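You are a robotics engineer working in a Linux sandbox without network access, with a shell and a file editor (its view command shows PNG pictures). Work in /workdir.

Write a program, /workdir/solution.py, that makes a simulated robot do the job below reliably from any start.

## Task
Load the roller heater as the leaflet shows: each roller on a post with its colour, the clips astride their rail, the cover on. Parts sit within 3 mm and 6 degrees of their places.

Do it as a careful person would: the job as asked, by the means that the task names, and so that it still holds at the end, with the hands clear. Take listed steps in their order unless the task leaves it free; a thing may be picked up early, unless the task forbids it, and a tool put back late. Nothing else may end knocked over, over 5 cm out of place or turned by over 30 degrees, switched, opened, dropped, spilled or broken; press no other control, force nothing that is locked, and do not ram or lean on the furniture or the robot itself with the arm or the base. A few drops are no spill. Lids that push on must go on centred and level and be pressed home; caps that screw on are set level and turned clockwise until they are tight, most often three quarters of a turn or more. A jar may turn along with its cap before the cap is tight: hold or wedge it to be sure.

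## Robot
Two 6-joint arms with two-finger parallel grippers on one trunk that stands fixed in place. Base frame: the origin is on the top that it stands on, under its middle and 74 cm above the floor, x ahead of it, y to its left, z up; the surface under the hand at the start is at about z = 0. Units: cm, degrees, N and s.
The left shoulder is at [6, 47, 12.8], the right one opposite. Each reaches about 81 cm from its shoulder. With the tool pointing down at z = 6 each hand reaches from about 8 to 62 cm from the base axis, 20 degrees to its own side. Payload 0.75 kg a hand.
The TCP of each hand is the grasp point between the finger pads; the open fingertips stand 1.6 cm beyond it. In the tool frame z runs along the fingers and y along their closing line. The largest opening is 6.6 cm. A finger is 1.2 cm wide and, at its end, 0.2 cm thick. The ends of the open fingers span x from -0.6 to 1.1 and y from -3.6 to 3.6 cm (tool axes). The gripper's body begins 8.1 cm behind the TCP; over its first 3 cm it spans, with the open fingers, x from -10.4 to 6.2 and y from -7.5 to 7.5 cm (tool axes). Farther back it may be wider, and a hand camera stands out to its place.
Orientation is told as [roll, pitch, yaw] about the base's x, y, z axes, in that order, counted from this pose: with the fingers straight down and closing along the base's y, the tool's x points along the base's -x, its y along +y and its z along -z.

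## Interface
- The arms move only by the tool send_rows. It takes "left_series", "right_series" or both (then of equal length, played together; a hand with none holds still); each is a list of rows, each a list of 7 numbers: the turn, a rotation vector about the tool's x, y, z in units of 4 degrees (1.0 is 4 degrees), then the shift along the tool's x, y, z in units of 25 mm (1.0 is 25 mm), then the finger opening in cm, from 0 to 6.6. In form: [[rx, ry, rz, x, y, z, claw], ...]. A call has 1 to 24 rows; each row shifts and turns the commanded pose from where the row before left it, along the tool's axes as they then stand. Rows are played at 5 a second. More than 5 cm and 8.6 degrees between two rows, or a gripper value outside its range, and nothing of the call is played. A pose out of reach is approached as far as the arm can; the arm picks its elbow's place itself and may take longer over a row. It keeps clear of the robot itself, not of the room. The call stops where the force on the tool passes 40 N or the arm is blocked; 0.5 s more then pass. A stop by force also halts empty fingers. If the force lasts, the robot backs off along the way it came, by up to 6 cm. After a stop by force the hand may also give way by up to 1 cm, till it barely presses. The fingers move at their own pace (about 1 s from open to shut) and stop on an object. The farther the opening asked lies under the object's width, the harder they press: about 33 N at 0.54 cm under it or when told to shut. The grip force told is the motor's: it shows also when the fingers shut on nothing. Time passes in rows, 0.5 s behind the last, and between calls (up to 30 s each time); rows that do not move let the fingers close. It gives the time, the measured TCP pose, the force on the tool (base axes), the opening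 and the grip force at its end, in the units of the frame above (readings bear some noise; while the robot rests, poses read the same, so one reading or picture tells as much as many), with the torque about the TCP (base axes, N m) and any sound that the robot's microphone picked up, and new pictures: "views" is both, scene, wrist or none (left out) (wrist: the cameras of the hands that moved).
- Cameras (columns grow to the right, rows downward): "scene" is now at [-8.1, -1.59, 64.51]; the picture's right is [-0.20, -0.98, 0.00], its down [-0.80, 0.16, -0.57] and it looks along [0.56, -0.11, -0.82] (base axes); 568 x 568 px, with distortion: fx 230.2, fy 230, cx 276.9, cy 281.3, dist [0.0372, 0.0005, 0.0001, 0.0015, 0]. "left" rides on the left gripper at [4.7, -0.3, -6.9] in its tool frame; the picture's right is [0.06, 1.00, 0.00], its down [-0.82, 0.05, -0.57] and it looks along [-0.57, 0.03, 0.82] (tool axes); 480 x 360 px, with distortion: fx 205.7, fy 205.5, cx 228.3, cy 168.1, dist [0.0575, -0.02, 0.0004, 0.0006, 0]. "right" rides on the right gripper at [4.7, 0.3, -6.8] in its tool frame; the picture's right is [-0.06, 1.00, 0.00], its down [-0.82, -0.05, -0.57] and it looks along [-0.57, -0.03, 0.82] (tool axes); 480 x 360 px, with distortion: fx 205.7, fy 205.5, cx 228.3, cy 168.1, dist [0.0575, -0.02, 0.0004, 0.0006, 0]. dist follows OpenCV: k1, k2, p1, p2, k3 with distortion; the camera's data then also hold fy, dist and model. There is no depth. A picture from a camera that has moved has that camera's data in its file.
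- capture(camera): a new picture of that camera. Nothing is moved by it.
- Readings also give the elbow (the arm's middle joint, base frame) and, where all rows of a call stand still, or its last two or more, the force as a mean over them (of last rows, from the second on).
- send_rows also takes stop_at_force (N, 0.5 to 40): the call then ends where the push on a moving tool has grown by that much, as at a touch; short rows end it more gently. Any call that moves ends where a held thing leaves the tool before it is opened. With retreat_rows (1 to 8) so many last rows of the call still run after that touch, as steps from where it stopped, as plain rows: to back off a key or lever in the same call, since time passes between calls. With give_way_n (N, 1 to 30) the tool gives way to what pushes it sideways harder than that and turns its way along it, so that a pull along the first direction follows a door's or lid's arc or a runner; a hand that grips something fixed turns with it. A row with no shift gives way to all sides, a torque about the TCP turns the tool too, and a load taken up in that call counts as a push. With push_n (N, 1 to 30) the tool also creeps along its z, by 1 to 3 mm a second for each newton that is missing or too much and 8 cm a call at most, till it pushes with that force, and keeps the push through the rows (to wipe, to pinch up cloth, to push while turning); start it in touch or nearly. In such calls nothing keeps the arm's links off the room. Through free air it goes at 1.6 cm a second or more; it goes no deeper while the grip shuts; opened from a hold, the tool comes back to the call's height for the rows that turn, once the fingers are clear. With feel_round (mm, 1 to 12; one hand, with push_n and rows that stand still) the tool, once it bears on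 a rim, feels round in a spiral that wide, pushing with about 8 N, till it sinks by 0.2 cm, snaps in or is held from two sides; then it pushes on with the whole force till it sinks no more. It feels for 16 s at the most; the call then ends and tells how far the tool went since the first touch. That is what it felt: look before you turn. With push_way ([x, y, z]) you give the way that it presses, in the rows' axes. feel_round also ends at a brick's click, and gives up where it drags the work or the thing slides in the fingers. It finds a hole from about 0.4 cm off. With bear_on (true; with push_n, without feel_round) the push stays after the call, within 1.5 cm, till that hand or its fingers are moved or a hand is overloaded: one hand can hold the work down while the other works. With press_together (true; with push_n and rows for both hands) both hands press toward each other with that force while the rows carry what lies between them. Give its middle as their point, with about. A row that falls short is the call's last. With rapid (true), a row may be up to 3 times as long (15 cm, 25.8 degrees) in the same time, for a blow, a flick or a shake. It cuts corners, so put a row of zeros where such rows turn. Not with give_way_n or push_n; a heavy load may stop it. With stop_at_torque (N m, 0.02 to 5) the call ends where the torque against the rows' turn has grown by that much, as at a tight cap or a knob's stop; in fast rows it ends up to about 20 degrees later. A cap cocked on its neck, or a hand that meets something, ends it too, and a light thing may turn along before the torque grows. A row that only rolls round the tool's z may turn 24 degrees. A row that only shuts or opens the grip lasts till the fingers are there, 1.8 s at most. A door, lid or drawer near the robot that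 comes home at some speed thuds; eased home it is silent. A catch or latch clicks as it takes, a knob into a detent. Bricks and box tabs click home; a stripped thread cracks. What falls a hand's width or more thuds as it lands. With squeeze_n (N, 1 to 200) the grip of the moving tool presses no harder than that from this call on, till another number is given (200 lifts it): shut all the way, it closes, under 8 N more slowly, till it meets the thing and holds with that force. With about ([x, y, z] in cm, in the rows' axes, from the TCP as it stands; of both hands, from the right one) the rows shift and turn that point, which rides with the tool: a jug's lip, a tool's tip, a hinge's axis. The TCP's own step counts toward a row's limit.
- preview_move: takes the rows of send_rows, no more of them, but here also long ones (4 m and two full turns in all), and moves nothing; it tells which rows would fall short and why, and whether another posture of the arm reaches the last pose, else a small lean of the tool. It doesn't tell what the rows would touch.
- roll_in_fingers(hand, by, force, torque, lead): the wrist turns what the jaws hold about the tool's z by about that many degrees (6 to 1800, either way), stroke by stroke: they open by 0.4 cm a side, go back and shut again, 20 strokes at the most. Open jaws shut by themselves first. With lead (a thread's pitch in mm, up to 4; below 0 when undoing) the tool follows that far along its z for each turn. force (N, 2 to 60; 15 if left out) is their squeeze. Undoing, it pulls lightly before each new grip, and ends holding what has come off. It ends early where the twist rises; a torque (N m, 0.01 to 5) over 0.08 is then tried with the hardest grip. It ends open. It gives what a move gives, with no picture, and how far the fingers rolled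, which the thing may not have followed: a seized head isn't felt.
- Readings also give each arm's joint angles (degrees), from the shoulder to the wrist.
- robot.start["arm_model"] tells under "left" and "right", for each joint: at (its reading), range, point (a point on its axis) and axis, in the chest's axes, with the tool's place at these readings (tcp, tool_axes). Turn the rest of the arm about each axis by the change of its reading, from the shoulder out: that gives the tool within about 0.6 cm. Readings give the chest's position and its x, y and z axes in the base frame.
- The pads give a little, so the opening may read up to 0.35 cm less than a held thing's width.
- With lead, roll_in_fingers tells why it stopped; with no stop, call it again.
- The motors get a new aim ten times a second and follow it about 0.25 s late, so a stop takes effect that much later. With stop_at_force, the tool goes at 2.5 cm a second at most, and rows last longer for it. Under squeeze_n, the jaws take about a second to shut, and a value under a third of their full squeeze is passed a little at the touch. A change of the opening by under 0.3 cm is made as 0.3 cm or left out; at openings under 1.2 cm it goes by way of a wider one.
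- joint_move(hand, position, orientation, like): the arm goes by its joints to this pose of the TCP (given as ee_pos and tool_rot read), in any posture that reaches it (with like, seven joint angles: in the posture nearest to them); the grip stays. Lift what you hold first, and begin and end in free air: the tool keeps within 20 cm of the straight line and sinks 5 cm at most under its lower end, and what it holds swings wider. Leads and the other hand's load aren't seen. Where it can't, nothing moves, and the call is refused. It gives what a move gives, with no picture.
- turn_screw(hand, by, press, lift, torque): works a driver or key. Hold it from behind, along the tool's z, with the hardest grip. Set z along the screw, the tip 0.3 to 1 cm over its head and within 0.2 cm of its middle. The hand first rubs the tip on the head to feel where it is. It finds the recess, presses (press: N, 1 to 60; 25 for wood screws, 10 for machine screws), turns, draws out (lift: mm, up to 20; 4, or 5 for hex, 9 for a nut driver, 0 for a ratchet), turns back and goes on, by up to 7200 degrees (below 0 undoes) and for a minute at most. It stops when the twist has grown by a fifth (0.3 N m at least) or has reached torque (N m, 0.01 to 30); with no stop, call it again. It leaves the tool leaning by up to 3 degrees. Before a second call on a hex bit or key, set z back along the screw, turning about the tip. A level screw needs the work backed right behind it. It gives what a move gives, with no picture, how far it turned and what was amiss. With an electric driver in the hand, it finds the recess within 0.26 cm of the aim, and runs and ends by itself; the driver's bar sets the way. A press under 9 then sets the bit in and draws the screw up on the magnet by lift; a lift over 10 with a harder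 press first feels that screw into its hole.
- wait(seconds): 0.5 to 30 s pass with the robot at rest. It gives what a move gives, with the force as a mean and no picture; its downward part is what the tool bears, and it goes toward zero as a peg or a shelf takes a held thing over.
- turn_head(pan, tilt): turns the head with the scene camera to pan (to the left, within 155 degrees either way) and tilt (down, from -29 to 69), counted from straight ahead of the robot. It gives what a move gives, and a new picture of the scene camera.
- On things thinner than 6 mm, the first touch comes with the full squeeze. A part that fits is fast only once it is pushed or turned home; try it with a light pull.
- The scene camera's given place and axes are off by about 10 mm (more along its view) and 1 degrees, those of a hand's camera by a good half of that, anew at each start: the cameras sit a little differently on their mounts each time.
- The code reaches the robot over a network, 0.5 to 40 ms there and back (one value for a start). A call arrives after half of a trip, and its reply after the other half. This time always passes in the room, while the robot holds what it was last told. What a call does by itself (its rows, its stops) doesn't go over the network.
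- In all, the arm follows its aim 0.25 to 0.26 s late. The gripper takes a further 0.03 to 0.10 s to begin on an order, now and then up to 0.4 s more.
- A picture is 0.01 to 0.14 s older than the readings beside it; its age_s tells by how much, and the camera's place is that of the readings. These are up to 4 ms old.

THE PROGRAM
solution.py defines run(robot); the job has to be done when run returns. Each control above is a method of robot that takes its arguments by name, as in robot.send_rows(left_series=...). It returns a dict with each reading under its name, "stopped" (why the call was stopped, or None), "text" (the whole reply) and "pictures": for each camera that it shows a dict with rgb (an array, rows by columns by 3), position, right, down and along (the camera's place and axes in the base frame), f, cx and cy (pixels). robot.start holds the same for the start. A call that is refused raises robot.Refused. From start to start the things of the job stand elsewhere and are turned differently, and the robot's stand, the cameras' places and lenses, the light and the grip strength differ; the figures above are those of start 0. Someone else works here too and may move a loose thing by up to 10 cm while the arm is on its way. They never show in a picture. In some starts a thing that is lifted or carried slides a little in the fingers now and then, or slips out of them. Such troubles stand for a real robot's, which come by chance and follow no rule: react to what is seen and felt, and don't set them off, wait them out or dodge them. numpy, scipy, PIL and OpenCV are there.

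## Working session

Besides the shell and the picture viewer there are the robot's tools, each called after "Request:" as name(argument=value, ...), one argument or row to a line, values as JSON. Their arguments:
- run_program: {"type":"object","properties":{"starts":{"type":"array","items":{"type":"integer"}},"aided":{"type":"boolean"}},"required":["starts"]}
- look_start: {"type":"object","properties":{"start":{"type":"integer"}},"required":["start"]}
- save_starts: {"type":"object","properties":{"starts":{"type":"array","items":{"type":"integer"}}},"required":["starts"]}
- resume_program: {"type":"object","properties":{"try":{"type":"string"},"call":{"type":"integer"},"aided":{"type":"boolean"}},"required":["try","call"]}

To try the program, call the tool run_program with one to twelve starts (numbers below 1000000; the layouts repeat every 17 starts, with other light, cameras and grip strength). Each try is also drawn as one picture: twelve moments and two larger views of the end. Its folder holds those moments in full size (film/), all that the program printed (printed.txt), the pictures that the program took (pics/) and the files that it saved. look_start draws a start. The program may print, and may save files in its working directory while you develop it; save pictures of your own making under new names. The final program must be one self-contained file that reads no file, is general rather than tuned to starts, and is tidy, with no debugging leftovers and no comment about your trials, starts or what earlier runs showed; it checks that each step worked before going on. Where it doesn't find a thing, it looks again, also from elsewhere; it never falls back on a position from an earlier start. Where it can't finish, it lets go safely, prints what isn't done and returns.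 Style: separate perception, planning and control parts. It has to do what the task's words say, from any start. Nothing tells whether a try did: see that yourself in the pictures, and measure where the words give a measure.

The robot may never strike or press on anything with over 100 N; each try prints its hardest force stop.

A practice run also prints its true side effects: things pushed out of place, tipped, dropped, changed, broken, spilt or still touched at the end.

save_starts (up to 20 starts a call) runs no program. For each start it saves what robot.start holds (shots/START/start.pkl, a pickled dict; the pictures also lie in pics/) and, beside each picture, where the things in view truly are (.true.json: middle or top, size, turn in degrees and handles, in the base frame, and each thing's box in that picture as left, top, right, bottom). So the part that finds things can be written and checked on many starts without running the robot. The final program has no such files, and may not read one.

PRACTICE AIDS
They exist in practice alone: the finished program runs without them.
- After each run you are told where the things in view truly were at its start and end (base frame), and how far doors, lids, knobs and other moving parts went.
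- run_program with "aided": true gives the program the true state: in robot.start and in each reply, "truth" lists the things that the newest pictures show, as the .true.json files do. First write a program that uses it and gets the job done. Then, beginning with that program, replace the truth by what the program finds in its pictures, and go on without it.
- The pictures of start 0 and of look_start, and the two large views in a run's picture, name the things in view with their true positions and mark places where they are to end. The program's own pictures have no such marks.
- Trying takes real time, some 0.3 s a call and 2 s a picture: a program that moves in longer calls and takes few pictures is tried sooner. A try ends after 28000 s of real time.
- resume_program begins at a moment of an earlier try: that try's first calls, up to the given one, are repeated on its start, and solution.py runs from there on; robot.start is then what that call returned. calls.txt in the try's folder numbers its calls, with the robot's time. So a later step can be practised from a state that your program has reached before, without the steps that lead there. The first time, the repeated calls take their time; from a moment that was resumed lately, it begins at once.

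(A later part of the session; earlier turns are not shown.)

View /workdir/tmp/mont0.png

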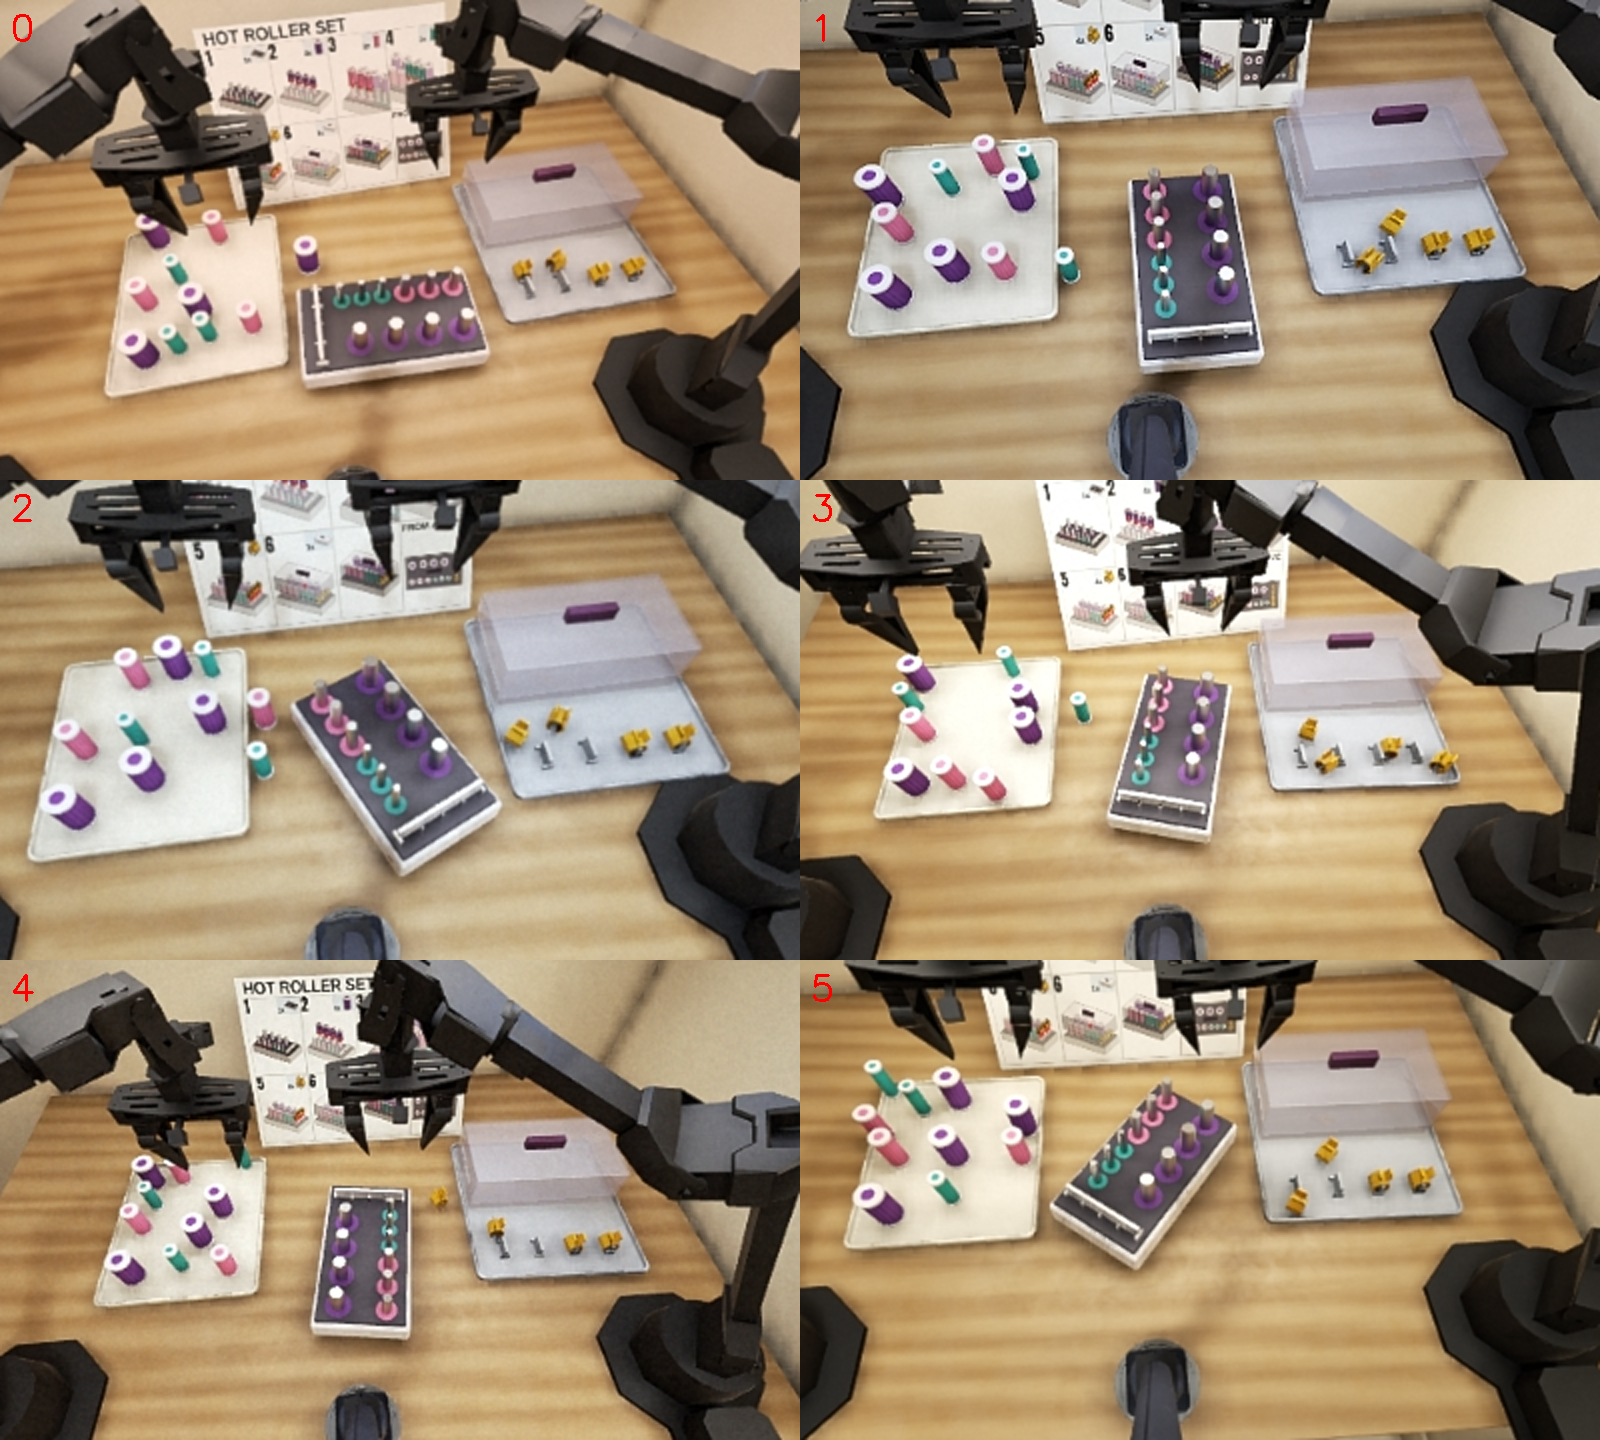

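View /workdir/tmp/mont1.png

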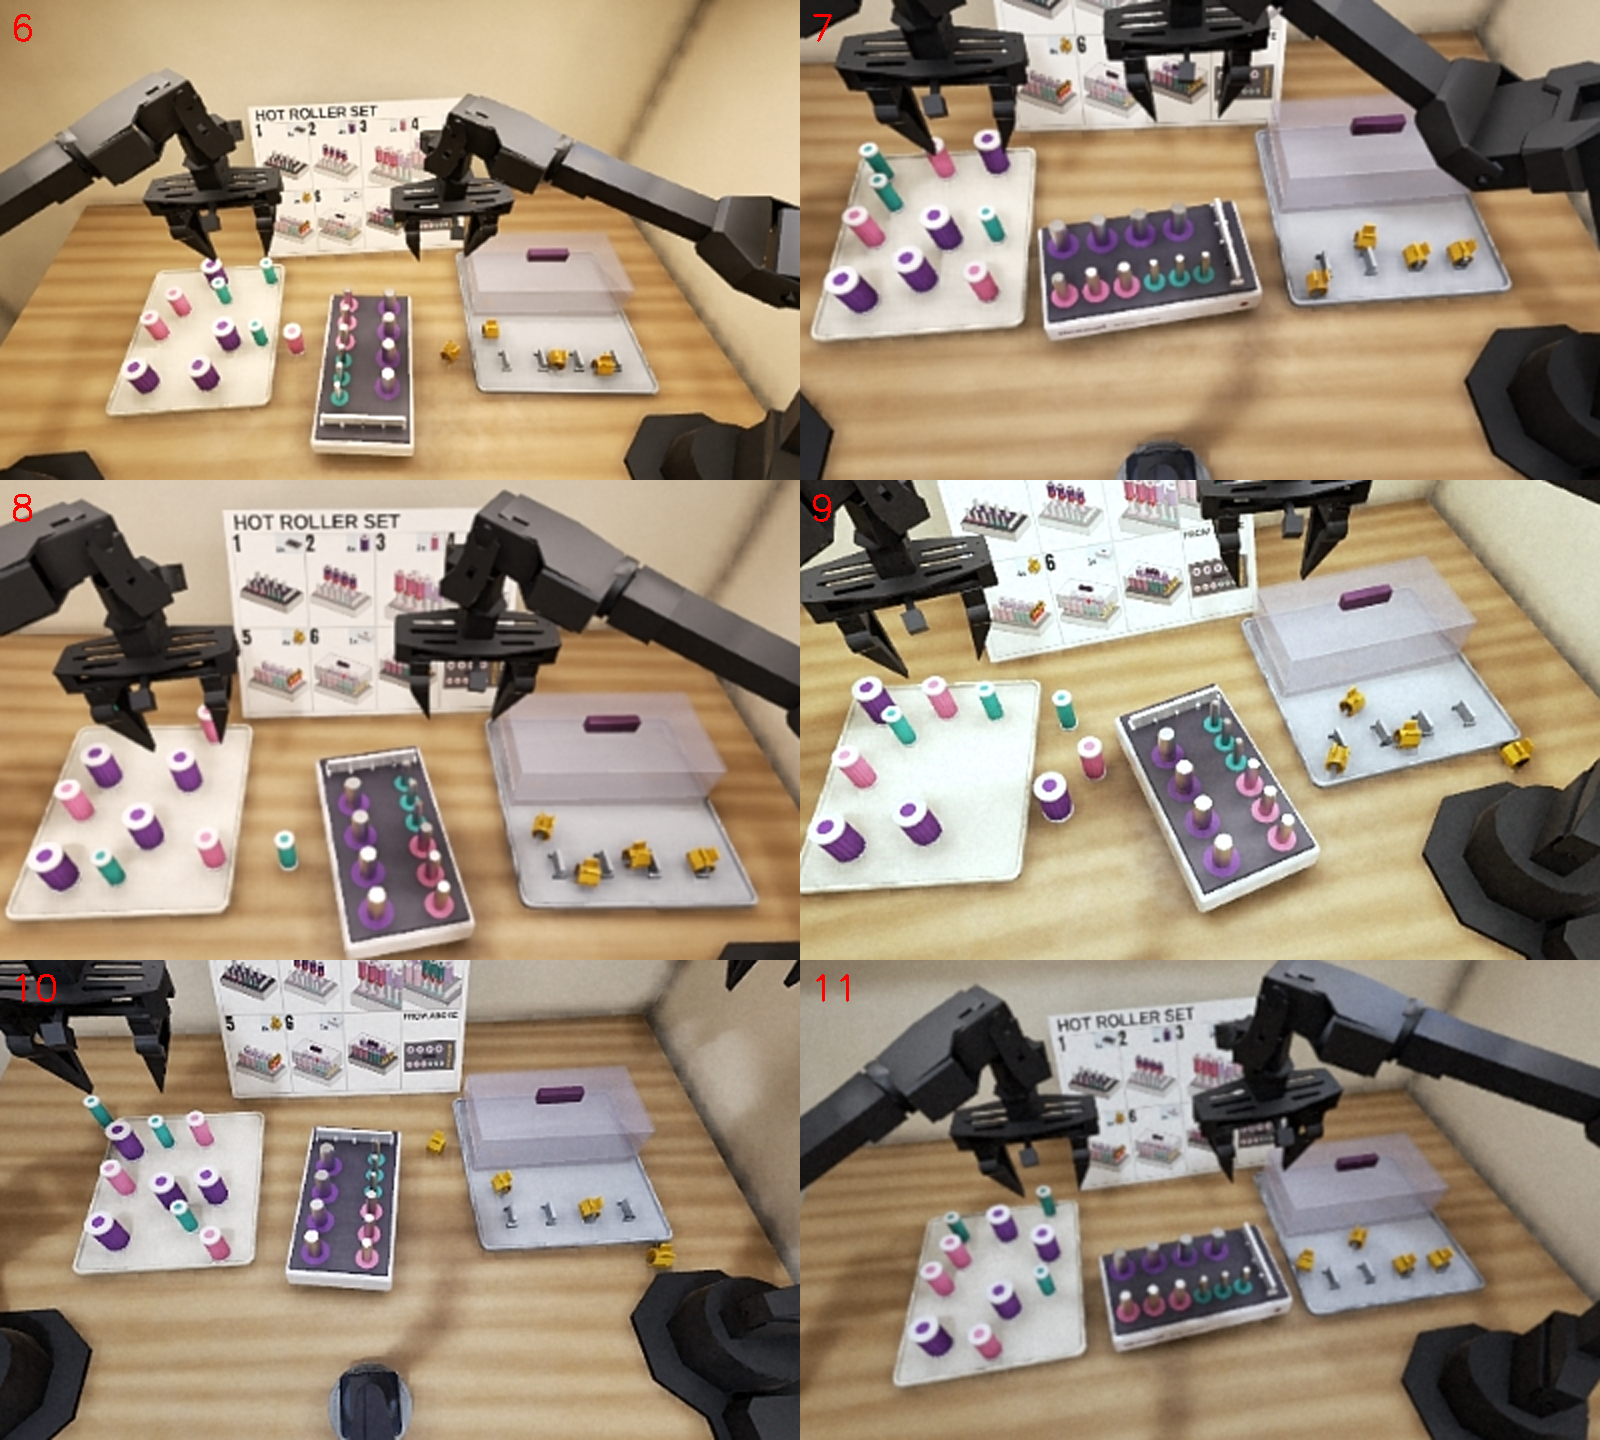

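View /workdir/tmp/mont2.png

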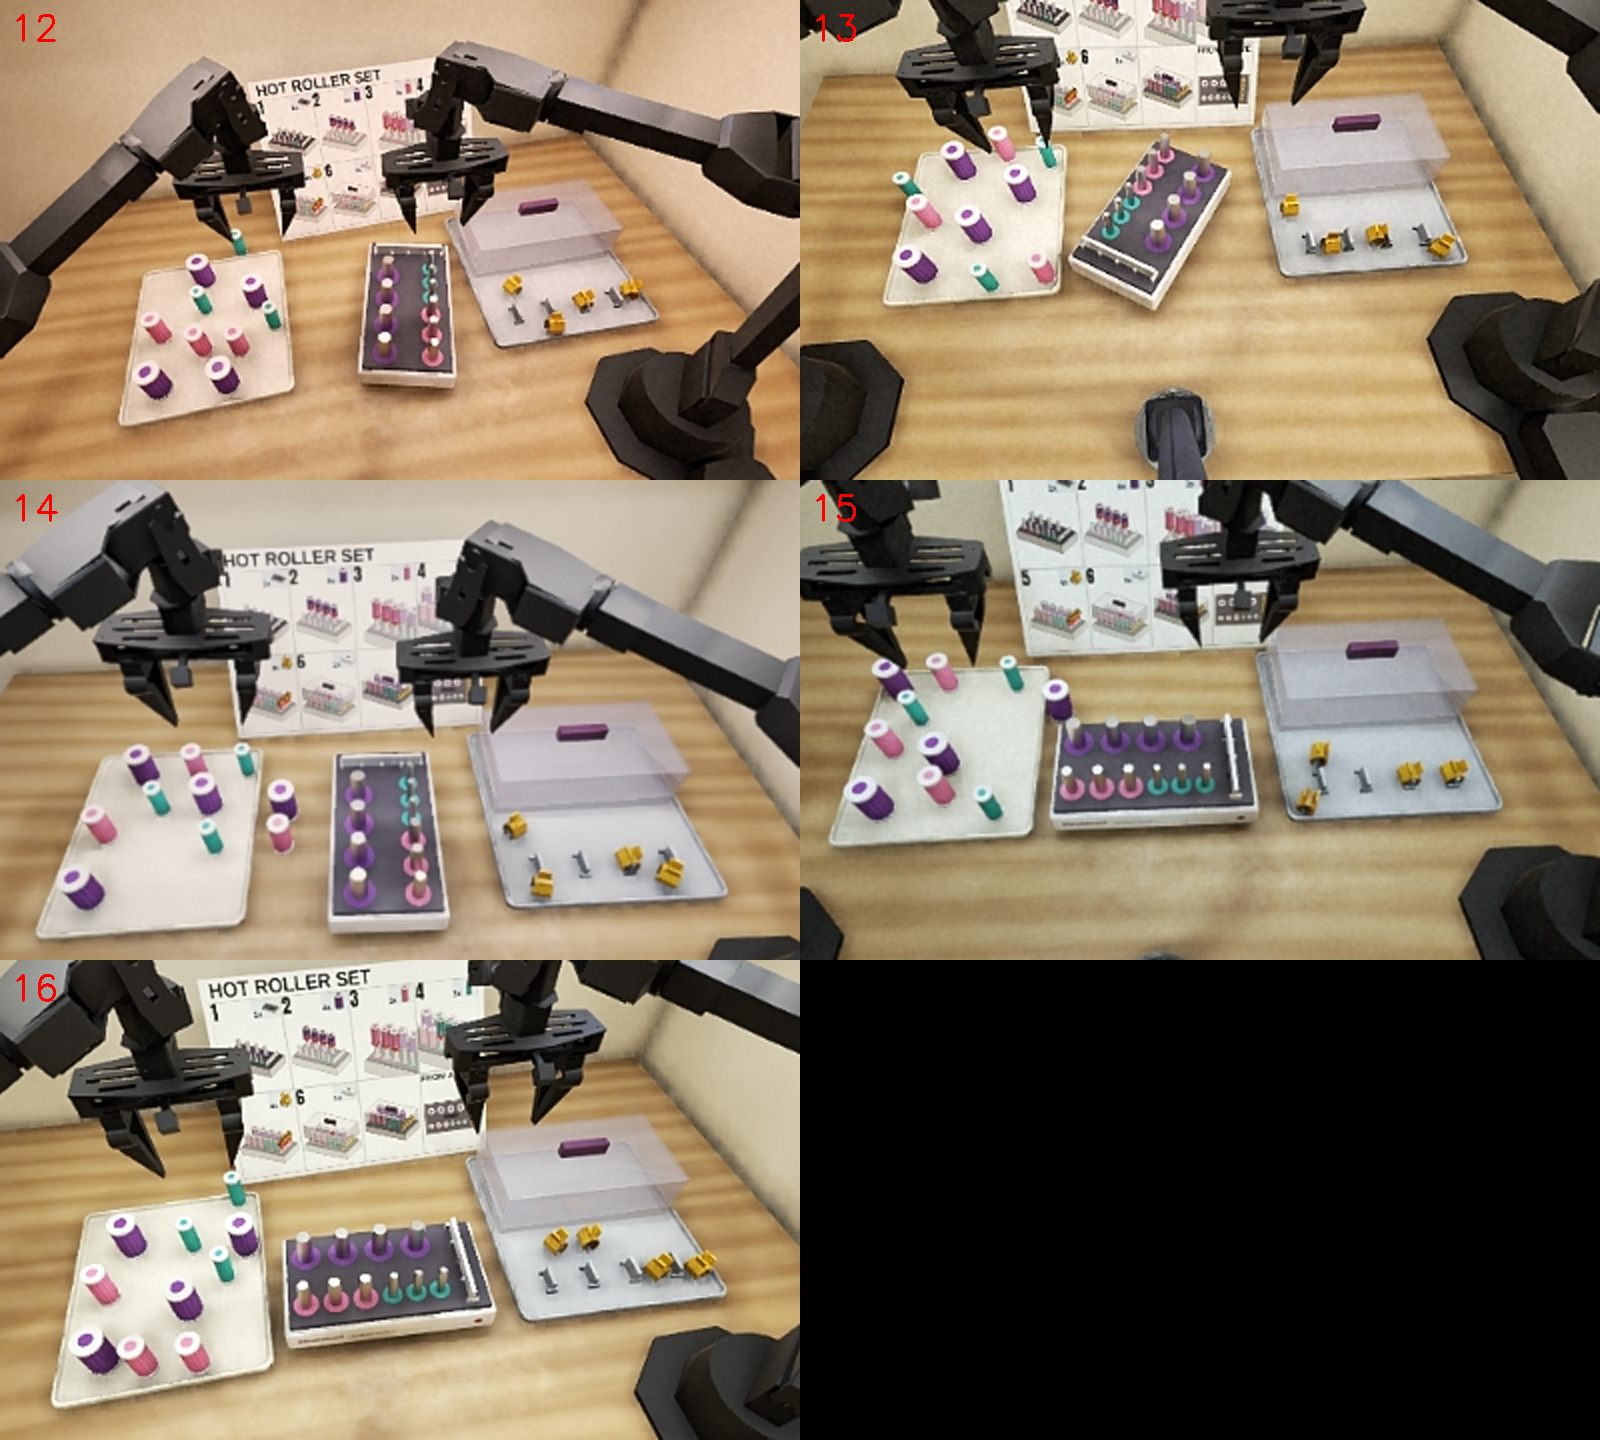

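```bash
cd /workdir; mkdir -p dev; cat > dev/xlib.py <<'E'
import numpy as np, pickle, time
from scipy.spatial.transform import Rotation as Rot
R0=np.diag([-1.,1.,-1.])
def rpy2R(r): return Rot.from_euler('xyz',r,degrees=True).as_matrix()@R0
def R2rpy(R): return Rot.from_matrix(R@R0).as_euler('xyz',degrees=True)
LOG=[]
class X:
    def __init__(s,robot):
        s.r=robot; s.last=robot.start; s.cmd={}; s.claw={}
        LOG.append(('start',None,robot.start))
        for h in('left','right'):
            s.cmd[h]=s.meas(h); s.claw[h]=6.6
    def meas(s,h): return np.array(s.last[h+'_ee_pos'],float),rpy2R(s.last[h+'_tool_rot'])
    def note(s,tag,rep):
        if 'left_ee_pos' in rep or 'right_ee_pos' in rep: s.last={**s.last,**rep}
        LOG.append((tag,{h:(s.cmd[h][0].copy(),s.cmd[h][1].copy()) for h in s.cmd},rep)); return rep
    def go(s,h,p,rpy=None,claw=None,step=3.,astep=6.,tag='',hold=0,**kw):
        p=np.array(p,float); p0,Ra=s.cmd[h]; R=Ra if rpy is None else (rpy2R(rpy) if np.ndim(rpy)==1 else rpy)
        if claw is not None: s.claw[h]=claw
        rv=Rot.from_matrix(Ra.T@R).as_rotvec()
        n=int(max(1,np.ceil(np.linalg.norm(p-p0)/step),np.ceil(np.degrees(np.linalg.norm(rv))/astep)))
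        rows=[];Rc=Ra
        for i in range(n):
            d=Rc.T@(p-p0)/n
            rows.append([*map(float,np.degrees(rv/n)/4),*map(float,d/2.5),s.claw[h]])
            Rc=Rc@Rot.from_rotvec(rv/n).as_matrix()
        rows+=[[0,0,0,0,0,0,s.claw[h]]]*hold
        views=kw.pop('views',None)
        while rows:
            a,rows=rows[:24],rows[24:]
            k=dict(kw)
            if views and not rows: k['views']=views
            rep=s.r.send_rows(**{h+'_series':a},**k)
            if rep['stopped']: print('STOP',rep['stopped']); break
        s.cmd[h]=(p,R); s.note(tag,rep)
        pm,Rm=s.meas(h)
        print(tag,h,'t',rep['time_s'],'cmd',p.round(2),R2rpy(R).round(1),'err',(pm-p).round(2),np.degrees(Rot.from_matrix(Rm@R.T).as_rotvec()).round(1),'F',rep[h+'_wrist_force'],'w',rep[h+'_gripper_width'],rep[h+'_grasp_force'],'q',rep[h+'_joint angles'])
        return rep
def save(): pickle.dump(LOG,open('log.pkl','wb'))
E
cat dev/xlib.py > solution.py; cat >> solution.py <<'E'
def run(robot):
    x=X(robot)
    print(robot.start.keys()); print(robot.start.get('truth'))
    r=x.go('left',[25,35,28],[0,0,0],tag='park')
    print(r['text']); print(r.keys())
    x.go('right',[33,-5,25],[0,-30,0],tag='leaf',views='both')
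    x.go('right',[42,-5,20],[0,-35,0],tag='leaf',views='wrist')
    x.go('right',[42,5,20],[0,-35,0],tag='leaf',views='wrist')
    x.go('right',[42,-14,20],[0,-35,0],tag='leaf',views='wrist')
    x.go('right',[42,-14,14],[0,-30,0],tag='leaf',views='wrist')
    x.go('right',[42,-5,14],[0,-30,0],tag='leaf',views='wrist')
    x.go('right',[42,4,14],[0,-30,0],tag='leaf',views='wrist')
    x.go('right',[35,-5,25],[0,0,0],tag='up')
    x.go('right',[18,-9.5,22],[0,0,0],tag='heater',views='wrist')
    x.go('right',[20,-9.5,14],[0,0,0],tag='heater',views='wrist')
    x.go('right',[23,-1,13],[0,0,0],tag='rail',views='wrist')
    x.go('right',[24,-2,12],[0,0,90],tag='rail',views='wrist')
    x.go('right',[24,-2,20],[0,0,0],tag='up')
    x.go('right',[26,-36,20],[0,0,0],tag='clip',views='wrist')
    x.go('right',[28,-34,8],[0,0,0],tag='clip',views='wrist')
    x.go('right',[26,-45.5,7],[0,0,0],tag='clip',views='wrist')
    r=x.go('right',[26,-45.5,7],[0,-25,0],tag='clip',views='wrist')
    print(r['text']); print(r.keys()); print(r.get('truth'))
    x.go('right',[30,-42,20],[0,0,0],tag='cover',views='wrist')
    r=robot.capture(camera='scene'); print(r.keys(), r['text'])
    save()
E
```

```text
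(no output)
```

Request:
run_program(
  starts=[0],
  aided=true,
)

```text
start 0: the program ran to its end; ended at 34 s after 20 calls; force stops 0; side effects: none; picture: runs/003_start0/film.png
truly, at the start (base frame, cm): roller heater middle [23.9, -9.5, 4.8], turned 87.0 degrees; large roller middle [48.6, 26.2, 3.7], turned 151.0 degrees; large roller middle [38.9, 1.2, 3.1], turned -33.0 degrees; large roller middle [32.8, 19.0, 3.7], turned -90.0 degrees; large roller middle [26.3, 26.5, 3.7], turned -90.0 degrees; medium roller middle [47.5, 16.0, 3.7], turned 78.0 degrees; medium roller middle [35.8, 27.0, 3.7], turned -90.0 degrees; medium roller middle [28.5, 11.0, 3.7], turned 177.0 degrees; small roller middle [39.6, 22.2, 3.7], turned -90.0 degrees; small roller middle [26.9, 21.9, 3.7], turned -180.0 degrees; small roller middle [28.1, 17.5, 3.7], turned -15.0 degrees; roller clip middle [29.8, -33.5, 2.5], turned -94.0 degrees; roller clip middle [30.5, -39.8, 2.5], turned 21.0 degrees; roller clip middle [26.8, -45.5, 2.5], turned -90.0 degrees; roller clip middle [26.8, -51.5, 2.5], turned -90.0 degrees; clear roller cover middle [43.4, -42.5, 5.7], turned -90.0 degrees
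truly, at the end (base frame, cm): roller heater middle [14.1, -10.1, 4.8], turned 85.0 degrees; large roller middle [48.6, 26.2, 3.7], turned 151.0 degrees; large roller middle [38.9, 1.2, 3.1], turned -33.0 degrees; large roller middle [32.8, 19.0, 3.7], turned -90.0 degrees; large roller middle [26.3, 26.5, 3.7], turned -90.0 degrees; medium roller middle [47.5, 16.0, 3.7], turned 78.0 degrees; medium roller middle [35.8, 27.0, 3.7], turned -90.0 degrees; medium roller middle [28.5, 11.0, 3.7], turned 177.0 degrees; small roller middle [39.6, 22.2, 3.7], turned -90.0 degrees; small roller middle [26.9, 21.9, 3.7], turned -180.0 degrees; small roller middle [28.1, 17.5, 3.7], turned -15.0 degrees; roller clip middle [29.8, -33.5, 2.5], turned -94.0 degrees; roller clip middle [30.5, -39.8, 2.5], turned 21.0 degrees; roller clip middle [26.8, -45.5, 2.5], turned -90.0 degrees; roller clip middle [26.8, -51.5, 2.5], turned -90.0 degrees; clear roller cover middle [43.4, -42.5, 5.7], turned -90.0 degrees
t_joint angles', 'right_elbow', "right joints allow a turn about the tool's z of", 'chest position', 'chest axes', 'head pan, tilt', 'truth', 'pictures'])
[{'name': 'roller heater', 'centre': [14.1, -10.1, 4.8], 'size': [27.0, 15.0, 9.6], 'yaw': 85.0, 'tilt': 0, 'foot_top_z': [0.0, 9.6]}, {'name': 'large roller', 'centre': [48.6, 26.2, 3.7], 'size': [3.7, 3.7, 6.2], 'yaw': 151.0, 'tilt': 0, 'foot_top_z': [0.6, 6.8]}, {'name': 'large roller', 'centre': [38.9, 1.2, 3.1], 'size': [3.7, 3.7, 6.2], 'yaw': -33.0, 'tilt': 0, 'foot_top_z': [0.0, 6.2]}, {'name': 'large roller', 'centre': [32.8, 19.0, 3.7], 'size': [3.7, 3.7, 6.2], 'yaw': -90.0, 'tilt': 0, 'foot_top_z': [0.6, 6.8]}, {'name': 'large roller', 'centre': [26.3, 26.5, 3.7], 'size': [3.7, 3.7, 6.2], 'yaw': -90.0, 'tilt':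 0, 'foot_top_z': [0.6, 6.8]}, {'name': 'medium roller', 'centre': [47.5, 16.0, 3.7], 'size': [2.9, 2.9, 6.2], 'yaw': 78.0, 'tilt': 0, 'foot_top_z': [0.6, 6.8]}, {'name': 'medium roller', 'centre': [35.8, 27.0, 3.7], 'size': [2.9, 2.9, 6.2], 'yaw': -90.0, 'tilt': 0, 'foot_top_z': [0.6, 6.8]}, {'name': 'medium roller', 'centre': [28.5, 11.0, 3.7], 'size': [2.9, 2.9, 6.2], 'yaw': 177.0, 'tilt': 0, 'foot_top_z': [0.6, 6.8]}, {'name': 'small roller', 'centre': [39.6, 22.2, 3.7], 'size': [2.3, 2.3, 6.2], 'yaw': -90.0, 'tilt': 0, 'foot_top_z': [0.6, 6.8]}, {'name': 'small roller', 'centre': [26.9, 21.9, 3.7], 'size': [2.3, 2.3, 6.2], 'yaw': -180.0, 'tilt': 0, 'foot_top_z': [0.6, 6.8]}, {'name': 'small roller', 'centre': [28.1, 17.5, 3.7], 'size': [2.3, 2.3, 6.2], 'yaw': -15.0, 'tilt': 0, 'foot_top_z': [0.6, 6.8]}, {'name': 'roller clip', 'centre': [29.8, -33.5, 2.5], 'size': [2.5, 2.4, 3.8], 'yaw': -94.0, 'tilt': 0, 'foot_top_z': [0.6, 4.4]}, {'name': 'roller clip', 'centre': [30.5, -39.8, 2.5], 'size': [2.5, 2.4, 3.8], 'yaw': 21.0, 'tilt': 0, 'foot_top_z': [0.6, 4.4]}, {'name': 'roller clip', 'centre': [26.8, -45.5, 2.5], 'size': [2.5, 2.4, 3.8], 'yaw': -90.0, 'tilt': 0, 'foot_top_z': [0.6, 4.4]}, {'name': 'roller clip', 'centre': [26.8, -51.5, 2.5], 'size': [2.5, 2.4, 3.8], 'yaw': -90.0, 'tilt': 0, 'foot_top_z': [0.6, 4.4]}, {'name': 'clear roller cover', 'centre': [43.4, -42.5, 5.7], 'size': [26.6, 14.6, 10.2], 'yaw': -90.0, 'tilt': 0, 'foot_top_z': [0.6, 10.8]}]
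cover right t 34.3 cmd [ 30. -42.  20.] [0. 0. 0.] err [-0.07 -2.13 -0.32] [ 0.5 -0.7  0.3] F [-7.6, -2.3, -4.6] w 6.6 0.1 q [6.5, -22.5, 0.0, 118.5, 0.4, 83.3, 6.1]
dict_keys(['stopped', 'text', 'taken', 'truth', 'pictures']) taken
```

```bash
cd /workdir; ls runs/003_start0 runs/003_start0/pics; cut -c1-330 runs/003_start0/printed.txt; cat runs/003_start0/calls.txt | cut -c1-200 | head -8; python3 -c "
import pickle
L=pickle.load(open('runs/003_start0/log.pkl','rb'))
for t,c,r in L: print(t,r['time_s'],[x['centre'] for x in r.get('truth',[]) if 'heater' in x['name']])"
```

```text
runs/003_start0:
calls.txt
film
film.png
log.pkl
pics
printed.txt
solution.py

runs/003_start0/pics:
000_left.json
000_left.png
000_right.json
000_right.png
000_scene.json
000_scene.png
002_right.json
002_right.png
002_scene.json
002_scene.png
003_right.json
003_right.png
004_right.json
004_right.png
005_right.json
005_right.png
006_right.json
006_right.png
008_right.json
008_right.png
009_right.json
009_right.png
011_right.json
011_right.png
013_right.json
013_right.png
014_right.json
014_right.png
015_right.json
015_right.png
018_right.json
018_right.png
020_right.json
020_right.png
021_right.json
021_right.png
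022_right.json
022_right.png
023_right.json
023_right.png
025_scene.json
025_scene.png
dict_keys(['stopped', 'text', 'time_s', 'left_ee_pos', 'left_tool_rot', 'left_wrist_force', 'left_ft_torque', 'left_gripper_width', 'left_grasp_force', 'left_joint angles', 'left_elbow', 'right_ee_pos', 'right_tool_rot', 'right_wrist_force', 'right_ft_torque', 'right_gripper_width', 'right_grasp_force', 'right_joint angles', 'ri
[{'name': 'roller heater', 'centre': [23.9, -9.5, 4.8], 'size': [27.0, 15.0, 9.6], 'yaw': 87.0, 'tilt': 0, 'foot_top_z': [0.0, 9.6]}, {'name': 'large roller', 'centre': [48.6, 26.2, 3.7], 'size': [3.7, 3.7, 6.2], 'yaw': 151.0, 'tilt': 0, 'foot_top_z': [0.6, 6.8]}, {'name': 'large roller', 'centre': [38.9, 1.2, 3.1], 'size': [3.7
park left t 2.4 cmd [25. 35. 28.] [0. 0. 0.] err [ 0.41  0.07 -0.07] [-0.3  0.3  0.1] F [8.3, -5.6, 6.0] w 6.6 0.0 q [31.2, -23.9, 0.0, 103.8, 0.5, 100.3, 31.4]
time_s: 2.4
left_ee_pos: [25.41, 35.07, 27.93]
left_tool_rot: [-0.3, 0.3, 0.1]
left_wrist_force: [8.3, -5.6, 6.0]
left_ft_torque: [0.0, -0.23, 0.05]
left_gripper_width: 6.6
left_grasp_force: 0.0
left_joint angles: [31.2, -23.9, 0.0, 103.8, 0.5, 100.3, 31.4]
left_elbow: [0.3, 50.5, 42.59]
right_ee_pos: [36.08, -21.21, 23.71]
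right_tool_rot: [-0.4, 0.5, 0.0]
right_wrist_force: [-2.2, -0.1, -1.4]
right_ft_torque: [0.02, -0.11, -0.05]
right_gripper_width: 6.6
right_grasp_force: 0.0
right_joint angles: [40.6, 7.6, 0.0, 78.8, 0.1, 94.3, 40.5]
right_elbow: [13.49, -40.6, 41.82]
left joints allow a turn about the tool's z of: [200.0, -140.0]
chest position: [0.0, 0.01, 12.81]
chest axes: [[1.0, 0.0, 0.0], [0.0, 1.0, 0.0], [0.0, 0.0, 1.0]]
head pan, tilt: [-11.4, 55.1]
dict_keys(['stopped', 'text', 'time_s', 'left_ee_pos', 'left_tool_rot', 'left_wrist_force', 'left_ft_torque', 'left_gripper_width', 'left_grasp_force', 'left_joint angles', 'left_elbow', 'right_ee_pos', 'right_tool_rot', 'right_wrist_force', 'right_ft_torque', 'right_gripper_width', 'right_grasp_force', 'right_joint angles', 'ri
leaf right t 4.2 cmd [33. -5. 25.] [  0. -30.   0.] err [-0.15 -0.44  0.25] [-0.2  0.3  0. ] F [-6.1, -13.0, -6.2] w 6.6 0.0 q [67.8, 18.3, 0.0, 65.6, -27.4, 84.8, 67.5]
leaf right t 5.5 cmd [42. -5. 20.] [  0. -35.   0.] err [-0.33 -0.18  0.28] [-0.2 -0.  -0.1] F [-8.7, -13.3, -4.2] w 6.6 0.1 q [59.9, 25.7, 0.0, 65.6, -31.4, 72.4, 65.2]
leaf right t 7.0 cmd [42.  5. 20.] [  0. -35.   0.] err [ 0.04 -1.98  0.2 ] [-0.1 -0.3  0. ] F [-3.0, -10.6, -1.7] w 6.6 0.1 q [63.9, 53.5, 0.0, 15.7, -31.2, 93.1, 57.1]
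leaf right t 9.1 cmd [ 42. -14.  20.] [  0. -35.   0.] err [ 0.19 -1.67 -1.14] [-1.   0.7  0. ] F [7.9, 10.7, 1.8] w 6.6 0.0 q [51.7, 9.6, 0.0, 92.0, -31.3, 60.3, 62.9]
leaf right t 10.0 cmd [ 42. -14.  14.] [  0. -30.   0.] err [ 0.07 -1.87  0.72] [ 0.4 -1.1  0.4] F [0.2, 0.7, 4.9] w 6.6 0.0 q [50.2, 11.3, 0.0, 96.6, -28.7, 54.2, 63.2]
leaf right t 11.2 cmd [42. -5. 14.] [  0. -30.   0.] err [-0.22 -2.22  0.33] [ 0.  -0.4  0.3] F [-7.2, -12.1, -2.0] w 6.6 0.0 q [57.1, 24.6, 0.0, 77.0, -28.1, 63.6, 66.1]
leaf right t 12.3 cmd [42.  4. 14.] [  0. -30.   0.] err [-0.06 -2.14  0.25] [ 0.  -0.4  0.1] F [-9.6, -19.0, -4.6] w 6.6 0.0 q [62.1, 44.6, 0.0, 42.5, -27.1, 78.9, 64.0]
up right t 14.0 cmd [35. -5. 25.] [0. 0. 0.] err [ 0.3  -1.52 -1.84] [-1.9  0.7  0.1] F [0.0, 0.9, -5.7] w 6.6 0.1 q [54.3, 34.9, 0.0, 37.5, -0.5, 109.6, 53.9]
heater right t 15.8 cmd [18.  -9.5 22. ] [0. 0. 0.] err [ 0.31 -1.5  -0.89] [-1.4 -0.   0.2] F [4.5, 13.1, 4.0] w 6.6 0.1 q [71.4, 5.0, 0.0, 87.1, -0.4, 89.3, 71.1]
heater right t 16.9 cmd [20.  -9.5 14. ] [0. 0. 0.] err [ 0.05 -1.89  0.67] [ 0.6 -0.7  0.2] F [-0.5, 0.7, 5.1] w 6.6 0.0 q [68.7, 5.8, 0.0, 98.5, -0.4, 74.9, 68.5]
rail right t 18.2 cmd [23. -1. 13.] [0. 0. 0.] err [ 0.11 -2.35  0.18] [ 0.  -0.5  0.3] F [-4.2, -13.8, -2.4] w 6.6 0.1 q [68.8, 23.1, 0.0, 76.4, -0.4, 80.4, 68.6]
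rail right t 21.9 cmd [24. -2. 12.] [ 0.  0. 90.] err [-0.05 -1.85 -0.23] [-0.2 -0.5 -0.1] F [0.3, 0.9, 0.4] w 6.6 0.1 q [67.6, 23.5, 0.0, 78.5, -0.6, 78.2, -22.2]
up right t 25.5 cmd [24. -2. 20.] [0. 0. 0.] err [ 0.   -1.89 -1.85] [-1.8  0.3  0.4] F [-0.1, 0.8, -6.7] w 6.6 0.1 q [67.5, 23.3, 0.0, 66.4, -0.4, 92.1, 67.0]
clip right t 28.4 cmd [ 26. -36.  20.] [0. 0. 0.] err [ 0.38 -1.68 -0.38] [0.3 0.2 0.1] F [9.3, 4.9, 2.9] w 6.6 0.1 q [24.2, -25.3, 0.0, 120.8, 0.4, 84.6, 24.0]
clip right t 29.9 cmd [ 28. -34.   8.] [0. 0. 0.] err [ 0.25 -1.81  0.47] [ 0.8 -0.9  0.1] F [0.8, -0.2, 5.6] w 6.6 0.1 q [26.4, -14.1, 0.0, 133.9, 0.4, 59.0, 26.1]
clip right t 31.3 cmd [ 26.  -45.5   7. ] [0. 0. 0.] err [ 0.33 -1.52 -0.23] [0.7 0.5 0.3] F [10.2, 0.8, -1.1] w 6.6 0.1 q [-0.8, -20.0, 0.0, 142.9, 0.9, 57.7, -1.5]
clip right t 32.8 cmd [ 26.  -45.5   7. ] [  0. -25.   0.] err [ 0.16 -1.68 -0.23] [0.9 0.6 0.2] F [9.9, 0.4, -0.5] w 6.6 0.1 q [-2.3, -38.5, 0.0, 158.6, 3.2, 35.7, -4.6]
time_s: 32.8
left_ee_pos: [25.15, 35.27, 27.9]
left_tool_rot: [-0.4, 0.3, 0.0]
left_wrist_force: [2.9, -2.3, -0.4]
left_ft_torque: [-0.01, -0.03, 0.04]
left_gripper_width: 6.6
left_grasp_force: 0.1
left_joint angles: [31.0, -24.5, 0.0, 104.3, 0.5, 100.3, 31.1]
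left_elbow: [-0.01, 50.59, 42.6]
right_ee_pos: [26.16, -47.18, 6.77]
right_tool_rot: [1.0, -24.4, -0.2]
right_wrist_force: [9.9, 0.4, -0.5]
right_ft_torque: [-0.04, 0.2, -0.01]
right_gripper_width: 6.6
right_grasp_force: 0.1
right_joint angles: [-2.3, -38.5, 0.0, 158.6, 3.2, 35.7, -4.6]
right_elbow: [-8.01, -46.41, 39.97]
right joints allow a turn about the tool's z of: [180.0, -170.0]
chest position: [0.0, 0.01, 12.81]
chest axes: [[1.0, 0.0, 0.0], [0.0, 1.0, 0.0], [0.0, 0.0, 1.0]]
head pan, tilt: [-11.4, 55.1]
dict_keys(['stopped', 'text', 'time_s', 'left_ee_pos', 'left_tool_rot', 'left_wrist_force', 'left_ft_torque', 'left_gripper_width', 'left_grasp_force', 'left_joint angles', 'left_elbow', 'right_ee_pos', 'right_tool_rot', 'right_wrist_force', 'right_ft_torque', 'right_gripper_width', 'right_grasp_force', 'right_joint angles', 'ri
[{'name': 'roller heater', 'centre': [14.1, -10.1, 4.8], 'size': [27.0, 15.0, 9.6], 'yaw': 85.0, 'tilt': 0, 'foot_top_z': [0.0, 9.6]}, {'name': 'large roller', 'centre': [48.6, 26.2, 3.7], 'size': [3.7, 3.7, 6.2], 'yaw': 151.0, 'tilt': 0, 'foot_top_z': [0.6, 6.8]}, {'name': 'large roller', 'centre': [38.9, 1.2, 3.1], 'size': [3.
cover right t 34.3 cmd [ 30. -42.  20.] [0. 0. 0.] err [-0.07 -2.13 -0.32] [ 0.5 -0.7  0.3] F [-7.6, -2.3, -4.6] w 6.6 0.1 q [6.5, -22.5, 0.0, 118.5, 0.4, 83.3, 6.1]
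dict_keys(['stopped', 'text', 'taken', 'truth', 'pictures']) taken
1 2.4 s send_rows
2 4.2 s send_rows
3 5.5 s send_rows
4 7.0 s send_rows
5 9.1 s send_rows
6 10.0 s send_rows
7 11.2 s send_rows
8 12.3 s send_rows
start 0.0 [[23.9, -9.5, 4.8]]
park 2.4 [[23.9, -9.5, 4.8]]
leaf 4.2 [[23.9, -9.5, 4.8]]
leaf 5.5 [[23.9, -9.5, 4.8]]
leaf 7.0 [[23.9, -9.5, 4.8]]
leaf 9.1 [[23.9, -9.5, 4.8]]
leaf 10.0 [[23.9, -9.5, 4.8]]
leaf 11.2 [[23.9, -9.5, 4.8]]
leaf 12.3 [[23.9, -9.5, 4.8]]
up 14.0 [[23.9, -9.5, 4.8]]
heater 15.8 [[23.9, -9.5, 4.8]]
heater 16.9 [[21.4, -9.6, 4.8]]
rail 18.2 [[14.1, -10.1, 4.8]]
rail 21.9 [[14.1, -10.1, 4.8]]
up 25.5 [[14.1, -10.1, 4.8]]
clip 28.4 [[14.1, -10.1, 4.8]]
clip 29.9 [[14.1, -10.1, 4.8]]
clip 31.3 [[14.1, -10.1, 4.8]]
clip 32.8 [[14.1, -10.1, 4.8]]
cover 34.3 [[14.1, -10.1, 4.8]]
```

View /workdir/runs/003_start0/film.png

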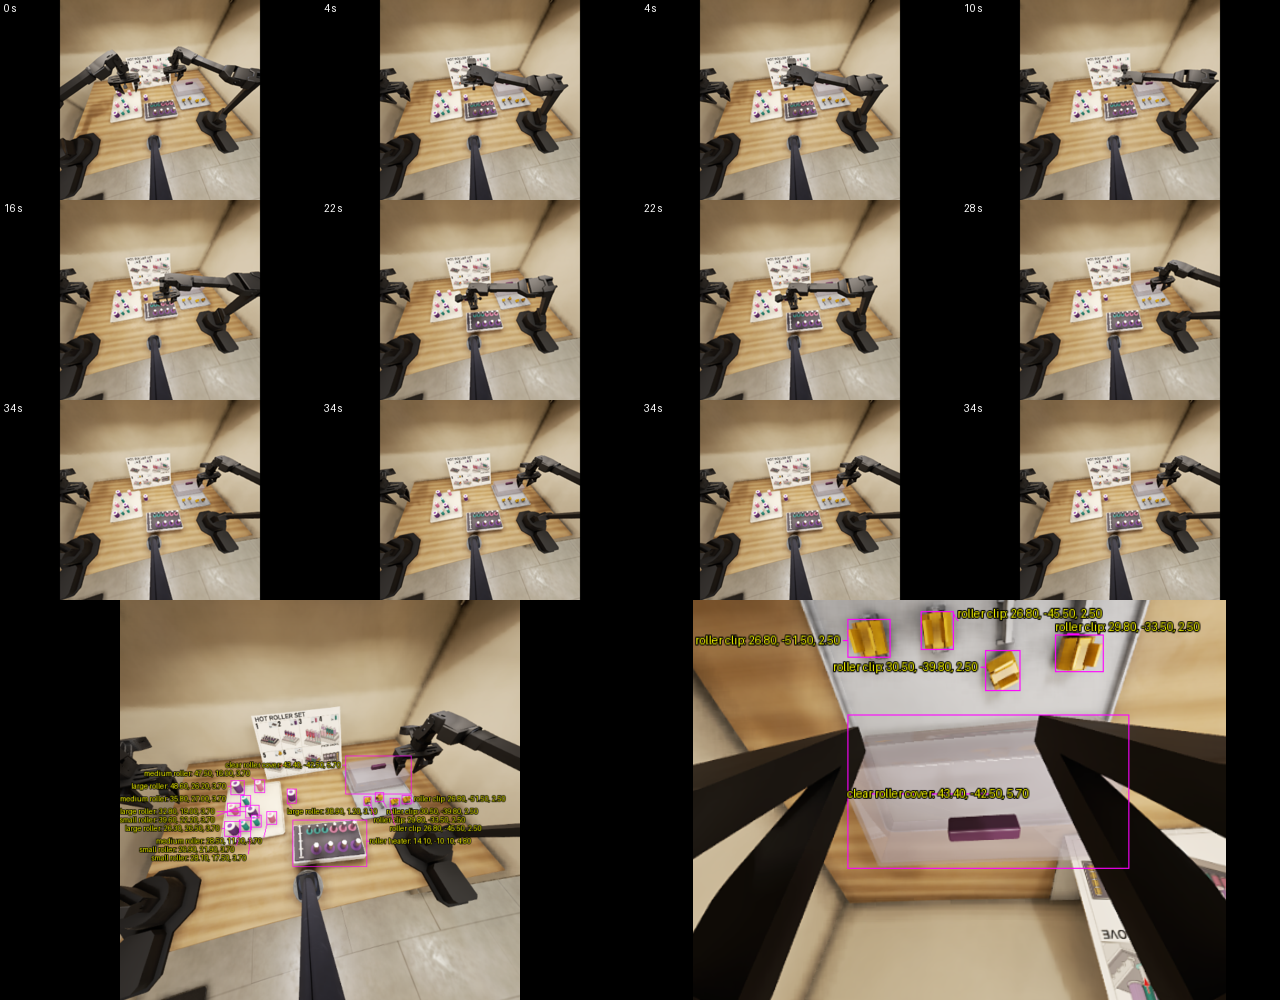

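```bash
cd /workdir; cat > dev/mont.py <<'E'
import sys,cv2,numpy as np
def mont(ims,cols,out,labels=None):
    h=max(i.shape[0] for i in ims); w=max(i.shape[1] for i in ims)
    rows=(len(ims)+cols-1)//cols
    M=np.zeros((rows*h,cols*w,3),np.uint8)
    for k,i in enumerate(ims):
        i=np.ascontiguousarray(i).copy()
        if labels: cv2.putText(i,str(labels[k]),(4,16),0,0.5,(255,0,0),1,cv2.LINE_AA)
        M[k//cols*h:k//cols*h+i.shape[0],k%cols*w:k%cols*w+i.shape[1]]=i
    cv2.imwrite(out,M[...,::-1])
def up(i,s): return cv2.resize(np.ascontiguousarray(i),None,fx=s,fy=s,interpolation=cv2.INTER_CUBIC)
E
python3 -c "
import pickle,sys; sys.path.insert(0,'dev')
from mont import *
L=pickle.load(open('runs/003_start0/log.pkl','rb'))
P=[(t,r['pictures']['right']['rgb'][::-1,::-1]) for t,c,r in L[1:] if 'right' in r.get('pictures',{})]
print([t for t,_ in P])
mont([up(p,1.6) for t,p in [P[0],P[1],P[4],P[5]]],2,'tmp/a.png')
mont([up(p,1.6) for t,p in P[7:9]+P[11:15]],2,'tmp/b.png')
"
```

```text
['leaf', 'leaf', 'leaf', 'leaf', 'leaf', 'leaf', 'leaf', 'heater', 'heater', 'rail', 'rail', 'clip', 'clip', 'clip', 'clip', 'cover']
```

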